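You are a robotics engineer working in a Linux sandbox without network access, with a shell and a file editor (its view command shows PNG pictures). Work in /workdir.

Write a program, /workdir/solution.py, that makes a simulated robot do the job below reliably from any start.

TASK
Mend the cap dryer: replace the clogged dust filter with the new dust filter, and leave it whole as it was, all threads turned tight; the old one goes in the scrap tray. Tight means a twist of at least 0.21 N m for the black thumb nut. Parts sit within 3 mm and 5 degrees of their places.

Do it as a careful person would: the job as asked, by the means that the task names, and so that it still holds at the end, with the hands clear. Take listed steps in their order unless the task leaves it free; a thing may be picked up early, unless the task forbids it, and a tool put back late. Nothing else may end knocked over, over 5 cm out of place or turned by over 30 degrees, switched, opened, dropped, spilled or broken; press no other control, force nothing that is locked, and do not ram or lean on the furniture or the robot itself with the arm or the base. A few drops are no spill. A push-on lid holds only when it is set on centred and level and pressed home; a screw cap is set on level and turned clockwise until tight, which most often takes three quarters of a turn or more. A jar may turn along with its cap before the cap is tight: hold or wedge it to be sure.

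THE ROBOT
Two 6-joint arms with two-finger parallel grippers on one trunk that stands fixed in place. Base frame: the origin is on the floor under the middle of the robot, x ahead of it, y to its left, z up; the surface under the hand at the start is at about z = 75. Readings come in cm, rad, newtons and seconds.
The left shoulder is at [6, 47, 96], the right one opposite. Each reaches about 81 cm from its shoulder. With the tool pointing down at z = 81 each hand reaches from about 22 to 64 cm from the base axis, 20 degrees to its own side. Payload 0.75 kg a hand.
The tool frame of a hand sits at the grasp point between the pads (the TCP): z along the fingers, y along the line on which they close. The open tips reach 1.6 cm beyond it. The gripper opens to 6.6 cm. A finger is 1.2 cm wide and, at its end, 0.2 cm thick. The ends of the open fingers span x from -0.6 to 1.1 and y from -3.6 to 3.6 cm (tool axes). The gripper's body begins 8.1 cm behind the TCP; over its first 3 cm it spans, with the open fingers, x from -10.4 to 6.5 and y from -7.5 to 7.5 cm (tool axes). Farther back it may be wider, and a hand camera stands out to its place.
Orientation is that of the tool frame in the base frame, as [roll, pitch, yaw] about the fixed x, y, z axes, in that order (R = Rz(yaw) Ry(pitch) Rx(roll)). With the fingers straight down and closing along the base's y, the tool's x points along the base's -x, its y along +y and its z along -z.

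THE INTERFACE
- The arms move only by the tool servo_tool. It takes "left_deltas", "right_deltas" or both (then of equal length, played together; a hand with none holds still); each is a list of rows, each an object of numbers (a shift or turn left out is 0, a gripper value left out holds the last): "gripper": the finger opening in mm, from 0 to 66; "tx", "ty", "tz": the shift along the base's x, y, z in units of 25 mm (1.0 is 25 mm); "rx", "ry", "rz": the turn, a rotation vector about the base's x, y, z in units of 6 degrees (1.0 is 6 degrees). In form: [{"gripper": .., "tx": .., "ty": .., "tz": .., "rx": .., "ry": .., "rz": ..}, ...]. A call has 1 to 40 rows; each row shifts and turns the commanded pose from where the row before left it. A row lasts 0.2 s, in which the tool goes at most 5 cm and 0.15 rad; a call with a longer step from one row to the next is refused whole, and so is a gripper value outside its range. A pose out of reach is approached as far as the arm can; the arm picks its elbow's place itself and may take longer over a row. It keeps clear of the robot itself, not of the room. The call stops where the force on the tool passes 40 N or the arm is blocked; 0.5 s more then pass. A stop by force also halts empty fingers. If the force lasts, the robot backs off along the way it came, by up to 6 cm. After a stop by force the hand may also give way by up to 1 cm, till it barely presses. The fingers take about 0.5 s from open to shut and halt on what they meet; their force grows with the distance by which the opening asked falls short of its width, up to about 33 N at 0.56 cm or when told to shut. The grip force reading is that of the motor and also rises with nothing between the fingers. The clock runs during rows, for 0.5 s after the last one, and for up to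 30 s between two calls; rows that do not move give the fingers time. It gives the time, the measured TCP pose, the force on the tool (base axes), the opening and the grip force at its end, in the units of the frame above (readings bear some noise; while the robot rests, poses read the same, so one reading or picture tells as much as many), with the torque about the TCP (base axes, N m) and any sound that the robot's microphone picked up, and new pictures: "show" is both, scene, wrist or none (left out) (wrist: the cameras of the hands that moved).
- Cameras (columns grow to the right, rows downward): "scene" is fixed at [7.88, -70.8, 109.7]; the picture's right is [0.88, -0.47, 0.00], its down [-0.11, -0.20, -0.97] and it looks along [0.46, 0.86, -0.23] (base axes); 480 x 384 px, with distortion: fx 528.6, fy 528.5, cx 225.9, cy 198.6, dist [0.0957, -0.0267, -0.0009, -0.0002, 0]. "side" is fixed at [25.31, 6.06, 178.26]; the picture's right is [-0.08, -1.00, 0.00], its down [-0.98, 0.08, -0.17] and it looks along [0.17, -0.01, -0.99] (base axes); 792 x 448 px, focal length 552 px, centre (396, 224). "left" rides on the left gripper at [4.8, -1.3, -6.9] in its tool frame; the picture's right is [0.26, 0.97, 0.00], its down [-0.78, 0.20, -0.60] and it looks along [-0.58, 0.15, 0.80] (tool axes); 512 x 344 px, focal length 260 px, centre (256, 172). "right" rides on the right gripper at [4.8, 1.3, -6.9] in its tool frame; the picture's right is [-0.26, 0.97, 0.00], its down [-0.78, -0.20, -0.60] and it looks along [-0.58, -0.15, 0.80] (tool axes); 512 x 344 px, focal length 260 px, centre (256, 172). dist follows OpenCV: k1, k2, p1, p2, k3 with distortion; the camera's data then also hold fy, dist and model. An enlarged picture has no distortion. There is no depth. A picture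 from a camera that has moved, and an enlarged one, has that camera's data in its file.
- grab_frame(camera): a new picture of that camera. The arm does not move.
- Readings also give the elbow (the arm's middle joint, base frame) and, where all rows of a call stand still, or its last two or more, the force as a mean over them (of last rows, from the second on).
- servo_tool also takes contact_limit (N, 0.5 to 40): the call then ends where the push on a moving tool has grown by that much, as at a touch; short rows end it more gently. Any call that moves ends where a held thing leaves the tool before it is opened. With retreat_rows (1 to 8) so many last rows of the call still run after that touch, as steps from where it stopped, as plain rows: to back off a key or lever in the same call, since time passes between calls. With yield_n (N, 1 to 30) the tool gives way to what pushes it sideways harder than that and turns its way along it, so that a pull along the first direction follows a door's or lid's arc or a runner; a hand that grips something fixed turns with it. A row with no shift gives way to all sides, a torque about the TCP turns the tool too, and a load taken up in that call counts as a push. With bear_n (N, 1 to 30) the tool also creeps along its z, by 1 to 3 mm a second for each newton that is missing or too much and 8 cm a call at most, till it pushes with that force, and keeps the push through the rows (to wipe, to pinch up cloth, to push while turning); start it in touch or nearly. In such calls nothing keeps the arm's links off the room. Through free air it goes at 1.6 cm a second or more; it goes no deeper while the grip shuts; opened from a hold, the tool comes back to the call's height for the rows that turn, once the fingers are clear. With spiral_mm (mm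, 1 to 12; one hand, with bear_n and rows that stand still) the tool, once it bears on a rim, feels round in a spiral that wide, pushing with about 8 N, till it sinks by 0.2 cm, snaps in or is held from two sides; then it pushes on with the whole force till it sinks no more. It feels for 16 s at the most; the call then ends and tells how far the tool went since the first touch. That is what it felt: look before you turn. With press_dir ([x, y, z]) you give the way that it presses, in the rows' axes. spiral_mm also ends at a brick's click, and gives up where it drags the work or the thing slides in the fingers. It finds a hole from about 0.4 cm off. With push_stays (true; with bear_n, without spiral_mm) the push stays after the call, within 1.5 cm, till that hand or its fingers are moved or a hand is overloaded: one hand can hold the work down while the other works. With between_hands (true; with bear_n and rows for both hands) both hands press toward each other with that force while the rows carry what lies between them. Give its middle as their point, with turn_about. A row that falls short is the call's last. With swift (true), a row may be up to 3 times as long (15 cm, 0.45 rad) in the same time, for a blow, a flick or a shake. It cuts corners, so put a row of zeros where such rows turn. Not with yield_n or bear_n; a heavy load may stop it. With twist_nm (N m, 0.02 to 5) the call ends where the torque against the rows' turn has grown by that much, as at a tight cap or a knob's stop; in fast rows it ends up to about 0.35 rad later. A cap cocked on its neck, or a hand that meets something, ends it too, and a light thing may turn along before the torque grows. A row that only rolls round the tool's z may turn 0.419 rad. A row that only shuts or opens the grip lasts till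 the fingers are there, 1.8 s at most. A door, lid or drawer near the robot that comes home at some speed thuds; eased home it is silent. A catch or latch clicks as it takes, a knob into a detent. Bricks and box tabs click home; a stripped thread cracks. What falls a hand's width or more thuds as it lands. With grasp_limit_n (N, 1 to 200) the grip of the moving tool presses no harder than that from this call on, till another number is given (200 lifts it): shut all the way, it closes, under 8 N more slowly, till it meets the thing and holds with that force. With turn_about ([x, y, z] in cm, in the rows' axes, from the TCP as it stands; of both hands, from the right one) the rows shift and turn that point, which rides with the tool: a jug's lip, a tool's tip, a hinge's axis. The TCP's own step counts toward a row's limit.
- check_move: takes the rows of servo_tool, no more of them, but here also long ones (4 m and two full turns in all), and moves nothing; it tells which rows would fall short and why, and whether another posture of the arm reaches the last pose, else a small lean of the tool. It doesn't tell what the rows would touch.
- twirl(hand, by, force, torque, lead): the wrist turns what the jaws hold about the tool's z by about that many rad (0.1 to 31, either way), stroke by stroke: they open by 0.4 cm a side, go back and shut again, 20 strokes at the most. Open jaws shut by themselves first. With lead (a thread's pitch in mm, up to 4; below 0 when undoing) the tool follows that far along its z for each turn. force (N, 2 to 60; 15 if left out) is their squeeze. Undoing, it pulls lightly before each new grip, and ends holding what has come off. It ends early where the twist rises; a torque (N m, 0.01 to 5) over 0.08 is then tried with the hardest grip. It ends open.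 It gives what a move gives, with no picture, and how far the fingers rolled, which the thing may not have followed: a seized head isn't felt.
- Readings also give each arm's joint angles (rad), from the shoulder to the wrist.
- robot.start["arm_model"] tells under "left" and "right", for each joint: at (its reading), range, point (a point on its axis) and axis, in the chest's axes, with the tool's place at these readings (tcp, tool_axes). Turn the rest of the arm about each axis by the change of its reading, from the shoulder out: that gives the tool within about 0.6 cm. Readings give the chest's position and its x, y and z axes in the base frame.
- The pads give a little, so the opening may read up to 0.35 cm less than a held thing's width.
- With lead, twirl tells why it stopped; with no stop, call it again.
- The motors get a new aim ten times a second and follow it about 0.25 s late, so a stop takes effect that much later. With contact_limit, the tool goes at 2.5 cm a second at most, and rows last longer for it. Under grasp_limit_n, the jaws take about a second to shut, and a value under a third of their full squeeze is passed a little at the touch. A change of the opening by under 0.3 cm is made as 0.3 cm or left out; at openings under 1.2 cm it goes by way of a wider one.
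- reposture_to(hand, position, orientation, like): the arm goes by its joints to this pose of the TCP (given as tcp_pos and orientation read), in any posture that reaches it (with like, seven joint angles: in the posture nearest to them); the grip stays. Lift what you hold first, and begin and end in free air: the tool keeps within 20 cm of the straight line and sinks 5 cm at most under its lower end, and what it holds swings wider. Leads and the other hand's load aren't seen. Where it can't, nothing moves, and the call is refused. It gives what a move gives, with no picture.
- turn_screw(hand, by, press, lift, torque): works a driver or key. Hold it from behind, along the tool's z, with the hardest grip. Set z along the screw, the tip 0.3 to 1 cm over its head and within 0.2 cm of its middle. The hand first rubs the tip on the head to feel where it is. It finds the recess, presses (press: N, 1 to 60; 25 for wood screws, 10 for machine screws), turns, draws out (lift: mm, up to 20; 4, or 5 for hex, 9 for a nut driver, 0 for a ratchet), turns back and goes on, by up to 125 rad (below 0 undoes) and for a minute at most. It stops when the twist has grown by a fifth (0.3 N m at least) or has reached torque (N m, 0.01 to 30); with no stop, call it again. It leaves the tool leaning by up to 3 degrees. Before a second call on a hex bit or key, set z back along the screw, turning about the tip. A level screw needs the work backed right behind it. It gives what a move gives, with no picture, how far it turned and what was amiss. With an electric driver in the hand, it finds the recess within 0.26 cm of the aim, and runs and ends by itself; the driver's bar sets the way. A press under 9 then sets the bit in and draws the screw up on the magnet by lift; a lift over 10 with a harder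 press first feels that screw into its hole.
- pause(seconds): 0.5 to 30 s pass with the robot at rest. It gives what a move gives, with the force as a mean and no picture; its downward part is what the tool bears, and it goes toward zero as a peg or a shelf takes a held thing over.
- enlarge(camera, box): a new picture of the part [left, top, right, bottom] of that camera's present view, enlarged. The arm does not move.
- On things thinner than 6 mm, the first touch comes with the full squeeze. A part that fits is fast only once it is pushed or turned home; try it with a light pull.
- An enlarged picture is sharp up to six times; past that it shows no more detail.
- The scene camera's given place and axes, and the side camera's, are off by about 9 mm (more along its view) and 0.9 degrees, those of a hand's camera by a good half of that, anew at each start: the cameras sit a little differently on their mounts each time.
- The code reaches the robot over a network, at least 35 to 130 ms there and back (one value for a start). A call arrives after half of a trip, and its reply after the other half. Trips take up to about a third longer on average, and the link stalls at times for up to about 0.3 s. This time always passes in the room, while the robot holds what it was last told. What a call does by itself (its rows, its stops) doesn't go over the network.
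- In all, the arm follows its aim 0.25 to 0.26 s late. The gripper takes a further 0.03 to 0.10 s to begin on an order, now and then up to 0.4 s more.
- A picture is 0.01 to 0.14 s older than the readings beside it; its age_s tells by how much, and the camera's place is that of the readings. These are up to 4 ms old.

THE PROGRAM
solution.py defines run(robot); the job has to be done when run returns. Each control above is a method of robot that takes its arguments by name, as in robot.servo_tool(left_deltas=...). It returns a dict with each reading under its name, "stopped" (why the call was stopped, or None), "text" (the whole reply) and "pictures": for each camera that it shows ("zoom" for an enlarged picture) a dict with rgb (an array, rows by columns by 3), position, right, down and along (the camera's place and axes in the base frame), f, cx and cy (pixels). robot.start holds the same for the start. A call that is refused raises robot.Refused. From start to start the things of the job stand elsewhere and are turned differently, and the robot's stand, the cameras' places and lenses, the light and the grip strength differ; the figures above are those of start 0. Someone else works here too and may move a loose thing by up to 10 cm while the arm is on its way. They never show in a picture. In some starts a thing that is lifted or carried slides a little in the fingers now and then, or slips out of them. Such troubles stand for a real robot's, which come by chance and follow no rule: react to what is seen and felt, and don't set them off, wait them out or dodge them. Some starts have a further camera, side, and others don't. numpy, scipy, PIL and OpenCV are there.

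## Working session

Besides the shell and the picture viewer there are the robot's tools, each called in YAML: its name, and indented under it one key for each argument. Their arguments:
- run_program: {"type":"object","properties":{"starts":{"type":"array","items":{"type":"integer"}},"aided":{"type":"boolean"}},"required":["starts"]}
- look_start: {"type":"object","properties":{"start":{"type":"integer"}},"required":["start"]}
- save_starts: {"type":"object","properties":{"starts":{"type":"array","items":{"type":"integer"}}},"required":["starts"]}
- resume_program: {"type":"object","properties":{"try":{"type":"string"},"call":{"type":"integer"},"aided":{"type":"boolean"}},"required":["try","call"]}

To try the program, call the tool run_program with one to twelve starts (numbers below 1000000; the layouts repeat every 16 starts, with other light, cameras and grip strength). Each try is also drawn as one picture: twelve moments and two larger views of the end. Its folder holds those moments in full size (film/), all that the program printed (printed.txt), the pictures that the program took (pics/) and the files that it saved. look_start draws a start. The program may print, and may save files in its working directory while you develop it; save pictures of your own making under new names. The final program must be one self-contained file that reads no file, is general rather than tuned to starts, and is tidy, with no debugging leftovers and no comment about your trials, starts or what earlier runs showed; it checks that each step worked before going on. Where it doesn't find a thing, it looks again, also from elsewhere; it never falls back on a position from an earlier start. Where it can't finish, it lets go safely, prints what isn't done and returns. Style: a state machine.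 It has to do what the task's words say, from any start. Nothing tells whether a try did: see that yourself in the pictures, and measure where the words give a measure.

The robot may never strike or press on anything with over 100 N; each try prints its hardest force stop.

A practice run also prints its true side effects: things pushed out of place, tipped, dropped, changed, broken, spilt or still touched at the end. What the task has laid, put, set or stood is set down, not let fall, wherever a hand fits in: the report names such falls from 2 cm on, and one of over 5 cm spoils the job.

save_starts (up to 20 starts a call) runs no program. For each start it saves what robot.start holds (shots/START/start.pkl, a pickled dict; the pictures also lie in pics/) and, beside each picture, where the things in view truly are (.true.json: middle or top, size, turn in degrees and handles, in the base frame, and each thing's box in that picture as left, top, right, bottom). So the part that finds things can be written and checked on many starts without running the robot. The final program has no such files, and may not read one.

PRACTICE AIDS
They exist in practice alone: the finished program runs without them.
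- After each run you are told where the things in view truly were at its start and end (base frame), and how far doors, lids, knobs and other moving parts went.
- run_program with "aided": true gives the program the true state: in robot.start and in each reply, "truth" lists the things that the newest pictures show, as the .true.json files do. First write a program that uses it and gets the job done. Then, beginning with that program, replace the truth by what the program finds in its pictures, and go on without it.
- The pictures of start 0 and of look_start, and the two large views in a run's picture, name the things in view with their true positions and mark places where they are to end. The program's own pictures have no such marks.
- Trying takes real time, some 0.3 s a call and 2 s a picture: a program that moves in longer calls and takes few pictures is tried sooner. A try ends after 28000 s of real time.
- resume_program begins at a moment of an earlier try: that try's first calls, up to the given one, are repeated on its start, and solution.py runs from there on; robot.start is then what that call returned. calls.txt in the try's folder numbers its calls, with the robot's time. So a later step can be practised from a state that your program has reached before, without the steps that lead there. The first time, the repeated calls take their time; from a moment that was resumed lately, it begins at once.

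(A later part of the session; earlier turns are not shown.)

```bash
cd /workdir && cat src/a_math.py src/b_solids.py src/d_hand.py
```

```text
"""Mend the cap dryer: strip it, scrap the clogged dust filter, fit the new one and build it up again.

Lengths are in cm and angles in rad. Everything is found by fitting models of the parts to the edges in the
hand cameras' pictures; the same pictures correct the arms' joint readings. The job runs as a state machine.
"""
import enum
import math

import cv2
import numpy as np
from numpy.linalg import inv
from scipy.spatial.transform import Rotation


class Trouble(Exception):
    """A step can't go on as it is."""


# ---------------------------------------------------------------- poses

UP = np.array([0.0, 0.0, 1.0])
STILL = np.zeros(6)


def shift(x=0.0, y=0.0, z=0.0):
    """The pose, or array of poses, that shifts by x, y and z."""
    offset = np.stack(np.broadcast_arrays(x, y, z), axis=-1)
    T = np.zeros(offset.shape[:-1] + (4, 4)) + np.eye(4)
    T[..., :3, 3] = offset
    return T


def spin(axis, angle):
    """The pose, or array of poses, that turns about the axis "x", "y" or "z"."""
    k = "xyz".index(axis)
    i, j = (k + 1) % 3, (k + 2) % 3
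    T = np.zeros(np.shape(angle) + (4, 4)) + np.eye(4)
    T[..., i, i] = T[..., j, j] = np.cos(angle)
    T[..., j, i], T[..., i, j] = np.sin(angle), -np.sin(angle)
    return T


def pose(position, rotation):
    T = shift(*position)
    T[:3, :3] = rotation
    return T


def upright(x, y, z, yaw=0.0):
    return shift(x, y, z) @ spin("z", yaw)


def apply(T, points):
    points = np.asarray(points, float)
    if points.ndim == 1:
        return T[..., :3, :3] @ points + T[..., :3, 3]
    return points @ np.swapaxes(T[..., :3, :3], -1, -2) + T[..., None, :3, 3]


def nudged(T, twist):
    """T shifted by twist[:3] and turned about its own origin by twist[3:], both in the outer axes."""
    return pose(T[:3, 3] + twist[:3], cv2.Rodrigues(np.array(twist[3:], float))[0] @ T[:3, :3])


def twist_between(A, B):
    return np.r_[B[:3, 3] - A[:3, 3], Rotation.from_matrix(B[:3, :3] @ A[:3, :3].T).as_rotvec()]


def yaw_of(T):
    return np.arctan2(T[..., 1, 0], T[..., 0, 0])


def tilt_of(T):
    return math.acos(min(1.0, max(-1.0, T[2, 2])))


def wrap(angle, period=2 * math.pi):
    return (angle + period / 2) % period - period / 2


def norm(v):
    return float(np.linalg.norm(v))


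def unit(v):
    return v / np.maximum(np.linalg.norm(v, axis=-1, keepdims=True), 1e-9)


def skew(v):
    return np.array([[0, -v[2], v[1]], [v[2], 0, -v[0]], [-v[1], v[0], 0]])


def around(count):
    return 2 * math.pi * np.arange(count) / count


def grid(*axes):
    return np.stack(np.meshgrid(*axes, indexing="ij"), axis=-1).reshape(-1, len(axes))


def span(low, high, step):
    return np.linspace(low, high, math.ceil((high - low) / step) + 1)


def spread_of(*sigmas):
    return np.diag(np.array(sigmas, float) ** 2)
# ---------------------------------------------------------------- solids: their outlines, what they hide, how near they are


def line_samples(a, b, outward, step):
    """Rows of point, tangent and outward direction along a straight edge."""
    a, b = np.asarray(a, float), np.asarray(b, float)
    n = max(1, int(norm(b - a) / step))
    points = a + ((np.arange(n) + 0.5) / n)[:, None] * (b - a)
    return np.hstack([points, np.tile(np.r_[unit(b - a), outward], (n, 1))])


def stack(rows):
    return np.vstack(rows) if rows else np.zeros((0, 9))


def carried(T, rows):
    return np.c_[apply(T, rows[:, :3]), rows[:, 3:6] @ T[:3, :3].T, rows[:, 6:] @ T[:3, :3].T]


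def crosses_planes(normals, offsets, eye, points):
    """Whether the sight lines to the points pass through the convex region normals . x <= offsets."""
    room = offsets - normals @ eye
    rate = (points - eye) @ normals.T
    rate = np.where(np.abs(rate) < 1e-9, 1e-9, rate)
    reach = room / rate
    enter = np.where(rate < 0, reach, 0.0).max(axis=1)
    leave = np.where(rate > 0, reach, 1.0).min(axis=1)
    return np.maximum(enter, 0.0) < np.minimum(leave, 1.0)


def corner_distance(*beyond):
    """The signed distance from a solid, given how far a point lies beyond each pair of its faces."""
    return np.sqrt(sum(np.maximum(b, 0) ** 2 for b in beyond)) + np.minimum(np.maximum.reduce(beyond), 0)


class Convex:
    """A convex region that only hides things."""

    def __init__(self, planes):
        planes = np.array(planes, float)
        self.normals, self.offsets = planes[:, :3], planes[:, 3]

    def hides(self, eye, points, grow):
        return crosses_planes(self.normals, self.offsets + grow, eye, points)


class Box:
    """An upright box with rounded edges; with top_only, just the edges of its top show."""

    def __init__(self, half_x, half_y, bottom, top, radius=0.0, x=0.0, y=0.0, top_only=False):
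        self.middle = np.array([x, y, (bottom + top) / 2])
        self.half = np.array([half_x, half_y, (top - bottom) / 2])
        self.radius, self.top_only = radius, top_only

    def outline(self, eye, step):
        eye, core, rows, axes = eye - self.middle, self.half - self.radius, [], np.eye(3)
        for k, i, j in ((0, 1, 2), (1, 0, 2), (2, 0, 1)):
            for si, sj in ((-1, -1), (-1, 1), (1, -1), (1, 1)):
                if self.top_only and (k == 2 or sj < 0):
                    continue
                corner = self.middle + si * core[i] * axes[i] + sj * core[j] * axes[j]
                for a in self.grazing_angles(si * eye[i] - core[i], sj * eye[j] - core[j]):
                    out = si * math.cos(a) * axes[i] + sj * math.sin(a) * axes[j]
                    at = corner + self.radius * out
                    rows.append(line_samples(at - core[k] * axes[k], at + core[k] * axes[k], out, step))
        return stack(rows)

    def grazing_angles(self, u, v):
        """Where round an edge the sight lines from (u, v) graze it."""
        if not self.radius:
            return [0.0] if v > 0 else [math.pi / 2] if u > 0 else []
        half = math.acos(min(1.0, self.radius / math.hypot(u, v)))
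        return [a for a in (wrap(math.atan2(v, u) + s * half) for s in (-1, 1)) if 0 <= a <= math.pi / 2]

    def hides(self, eye, points, grow):
        half = self.half - 0.3 * self.radius + grow
        return crosses_planes(np.vstack([np.eye(3), -np.eye(3)]), np.r_[half, half],
                              eye - self.middle, points - self.middle)

    def distance(self, points):
        return corner_distance(*(np.abs(points[..., k] - self.middle[k]) - self.half[k] for k in range(3)))

    def skin(self):
        points = grid(*(span(-h, h, step) for h, step in zip(self.half, (1.7, 1.7, 3.0))))
        return self.middle + points[(np.abs(points) > self.half - 1e-6).any(axis=1)]


class Ring:
    """A level circle that hides nothing; with near_only, just its near half shows."""

    def __init__(self, radius, z, x=0.0, near_only=False):
        self.radius, self.middle, self.near_only = radius, np.array([x, 0.0, z]), near_only

    def outline(self, eye, step):
        a = around(max(16, int(2 * math.pi * self.radius / step)))
        out = np.c_[np.cos(a), np.sin(a), 0 * a]
        rows = np.c_[self.middle + self.radius * out, np.cross(UP, out), out]
        return rows[out @ (eye - self.middle) >= self.radius] if self.near_only else rows

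    def hides(self, eye, points, grow):
        return np.zeros(len(points), bool)


class Ribs:
    """So many round rods about the z axis, each through the (radius, z) corners."""

    def __init__(self, count, corners, radius):
        corners = apply(spin("z", around(count)), [(r, 0.0, z) for r, z in corners])
        self.starts, self.ways = corners[:, :-1].reshape(-1, 3), np.diff(corners, axis=1).reshape(-1, 3)
        self.radius = radius

    def outline(self, eye, step):
        count = math.ceil(np.linalg.norm(self.ways, axis=1).mean() / (2 * step))
        points = np.vstack([self.starts + (k + 0.5) / count * self.ways for k in range(count)])
        along = np.tile(unit(self.ways), (count, 1))
        out = unit(np.cross(along, eye - points))
        return np.vstack([np.c_[points + side * self.radius * out, along, side * out] for side in (-1, 1)])

    def hides(self, eye, points, grow):
        depth, rays, starts = np.linalg.norm(points - eye, axis=1), unit(points - eye), self.starts - eye
        start_depth, way_depth = rays @ starts.T, rays @ self.ways.T
        a = (self.ways ** 2).sum(axis=1) - way_depth ** 2
        b = (starts * self.ways).sum(axis=1) - start_depth * way_depth
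        share = np.clip(-b / np.maximum(a, 1e-9), 0, 1)
        apart = (starts ** 2).sum(axis=1) - start_depth ** 2 + share * (2 * b + share * a)
        nearer = start_depth + share * way_depth < depth[:, None] + self.radius
        return ((apart < (self.radius + grow) ** 2) & nearer).any(axis=1)


class Cylinder:
    """An upright cylinder; drawn names its edges that show: t(op), s(ides), b(ottom)."""

    def __init__(self, radius, bottom, top, x=0.0, drawn="tsb"):
        self.radius, self.bottom, self.top, self.x, self.drawn = radius, bottom, top, x, drawn

    def outline(self, eye, step):
        rows = [Ring(self.radius, z, self.x, key == "b").outline(eye, step)
                for key, z in (("t", self.top), ("b", self.bottom)) if key in self.drawn]
        away = math.hypot(eye[0] - self.x, eye[1])
        if "s" in self.drawn and away > 1.1 * self.radius:
            for side in (-1, 1):
                a = math.atan2(eye[1], eye[0] - self.x) + side * math.acos(self.radius / away)
                out = np.array([math.cos(a), math.sin(a), 0.0])
                foot = self.radius * out + (self.x, 0, 0)
                rows.append(line_samples(foot + self.bottom * UP, foot + self.top * UP, out, step))
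        return stack(rows)

    def hides(self, eye, points, grow):
        start, way = eye - (self.x, 0, 0), points - eye
        a = np.maximum((way[:, :2] ** 2).sum(axis=1), 1e-9)
        b = way[:, :2] @ start[:2]
        gap = b * b - a * (start[:2] @ start[:2] - (self.radius + grow) ** 2)
        root = np.sqrt(np.maximum(gap, 0))
        rise = np.where(np.abs(way[:, 2]) < 1e-9, 1e-9, way[:, 2])
        s0, s1 = (self.bottom - grow - start[2]) / rise, (self.top + grow - start[2]) / rise
        enter = np.maximum.reduce([(-b - root) / a, np.minimum(s0, s1), np.zeros(len(a))])
        leave = np.minimum.reduce([(-b + root) / a, np.maximum(s0, s1), np.ones(len(a))])
        return (gap > 0) & (enter < leave)

    def distance(self, points):
        return corner_distance(np.hypot(points[..., 0] - self.x, points[..., 1]) - self.radius,
                               np.abs(points[..., 2] - (self.top + self.bottom) / 2) - (self.top - self.bottom) / 2)

    def skin(self):
        a, z = grid(around(max(8, int(4 * self.radius))), span(self.bottom, self.top, 4.0)).T
        return np.c_[self.x + self.radius * np.cos(a), self.radius * np.sin(a), z]


class Placed:
    """Solids at a pose, which together are a solid again."""

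    def __init__(self, solids, T):
        self.solids, self.T, self.back = solids, T, inv(T)

    def outline(self, eye, step):
        return carried(self.T, stack([solid.outline(apply(self.back, eye), step) for solid in self.solids]))

    def hides(self, eye, points, grow):
        return hidden(self.solids, apply(self.back, eye), apply(self.back, points), grow)

    def distance(self, points):
        points = apply(self.back, points)
        return np.minimum.reduce([solid.distance(points) for solid in self.solids])


def hidden(solids, eye, points, grow):
    """Which points lie behind any of the solids."""
    mask = np.zeros(len(points), bool)
    for solid in solids:
        mask |= solid.hides(eye, points, grow)
    return mask
# ---------------------------------------------------------------- the gripper

TIP_FRAME = shift(0.27, 0.0, 1.5) @ spin("y", 0.062)   # between the finger tips, in the tool frame
PADS = apply(TIP_FRAME, (0.0, 0.0, -0.4))              # where the pads bear


def pointing_down(heading, lean):
    """The tool with its camera towards heading, leaning that way."""
    return spin("z", heading) @ spin("x", math.pi) @ spin("y", -np.asarray(lean))


def finger_edges(opening):
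    """Samples of the three straight edges of each finger that stand against the background."""
    rows, y = [], opening / 2
    for s in (-1, 1):
        inner, outer = np.array([-0.273, s * 0.089, -1]), np.array([0.273, s * 0.423, -1])
        near, far = np.array([0.497, s * (y + 0.222), 0]), np.array([-0.497, s * y, 0])
        rows += [line_samples((-0.42, s * y, 0), (0.42, s * y, 0), (0, -0.3 * s, 1), 0.1),
                 line_samples(far + 0.15 * inner, far + 3.3 * inner, (-1, -0.3 * s, 0), 0.15),
                 line_samples(near + 0.15 * outer, near + 3.3 * outer, (1, 0.5 * s, 0), 0.15)]
    return carried(TIP_FRAME, stack(rows))


def finger_screen(T, opening):
    """What the fingers hide from their camera."""
    solids, y = [], opening / 2
    for s in (-1, 1):
        solids.append(Convex([(0, 0, 1, 0), (0, 0, -1, 5.2), (1, 0, 0.273, 0.5), (-1, 0, 0.273, 0.5),
                              (0, -s, -0.089, -y), (0, s, 0.423, y + 0.23)]))
        solids.append(Convex([(0, 0, 1, -4.9), (0, 0, -1, 9), (1, 0, 0, 2.6), (-1, 0, 0, 2.4),
                              (1, 0, 1, -3.1), (0, -s, 0, -y - 0.4), (0, s, 0, y + 2.4)]))
    return Placed(solids, T @ TIP_FRAME)


def finger_points(opening):
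    """Points along the fingers' corners, in the tool frame."""
    h, sx, sy, outer = grid((0, 0.7, 1.5, 2.5, 4, 5.5, 7.5), (-1, 1), (-1, 1), (0, 1)).T
    y = opening / 2 + np.where(outer, np.minimum(0.23 + 0.423 * h, 2.4), 0.089 * h)
    return apply(TIP_FRAME, np.c_[sx * (0.5 + 0.273 * h), sy * y, -h])


def body_points(side):
    """Points on the gripper's rail, motor and camera, in the tool frame."""
    boxes = [Box(2.5, 7.5, -11.5, -8.1), Box(3.95, 2.4, -14.0, -8.3, x=-6.45),
             Box(2.1, 1.25, -10.0, -6.3, x=4.6, y=-1.45 * side)]
    return np.vstack([box.skin() for box in boxes])


def nominal_mount(side):
    along = unit(np.array([-0.577, side * 0.153, 0.802]))
    right = unit(np.cross(along, UP))
    return pose((4.77, -side * 1.26, -7.0), np.c_[right, np.cross(along, right), along])


def fit_mount(shots, nominal):
    """The camera's pose in the tool frame, fitted to the fingers in (picture, opening) pairs."""
    views = [(View(picture, nominal), finger_edges(opening)) for picture, opening in shots]
    moves = grid(*[span(-1.44, 1.44, 0.12)] * 3)
    score = -0.02 * (moves ** 2).sum(axis=1)
    for view, rows in views:
        rows, light = rows[::2], np.log(view.tones[..., 0])
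        normals = view.normals(rows)[1]
        pixels = view.project(rows[None, :, :3] - moves[:, None])[0]
        contrast = view.sample(pixels + 3 * normals, light) - view.sample(pixels - 3 * normals, light)
        score += np.clip(contrast, -0.3, 0.3).mean(axis=1)
    fit, weight = Fit(shift(*moves[score.argmax()]) @ nominal), inv(spread_of(0.5, 0.5, 0.5, 0.006, 0.006, 0.006))
    for reach in (8, 5, 3, 2, 2):
        measures = []
        for view, rows in views:
            view.T = fit.T
            rows = rows[view.shows(rows[:, :3])]
            pixels, normals = view.normals(rows)
            measures.append((-view.slopes(rows[:, :3], normals, view.eye),
                             *view.nearest_edges(pixels, normals, reach, brighter_outside=True)))
        fit = fit_step(measures, reach, twist_between(fit.T, nominal), weight, fit.T)
    return fit
```

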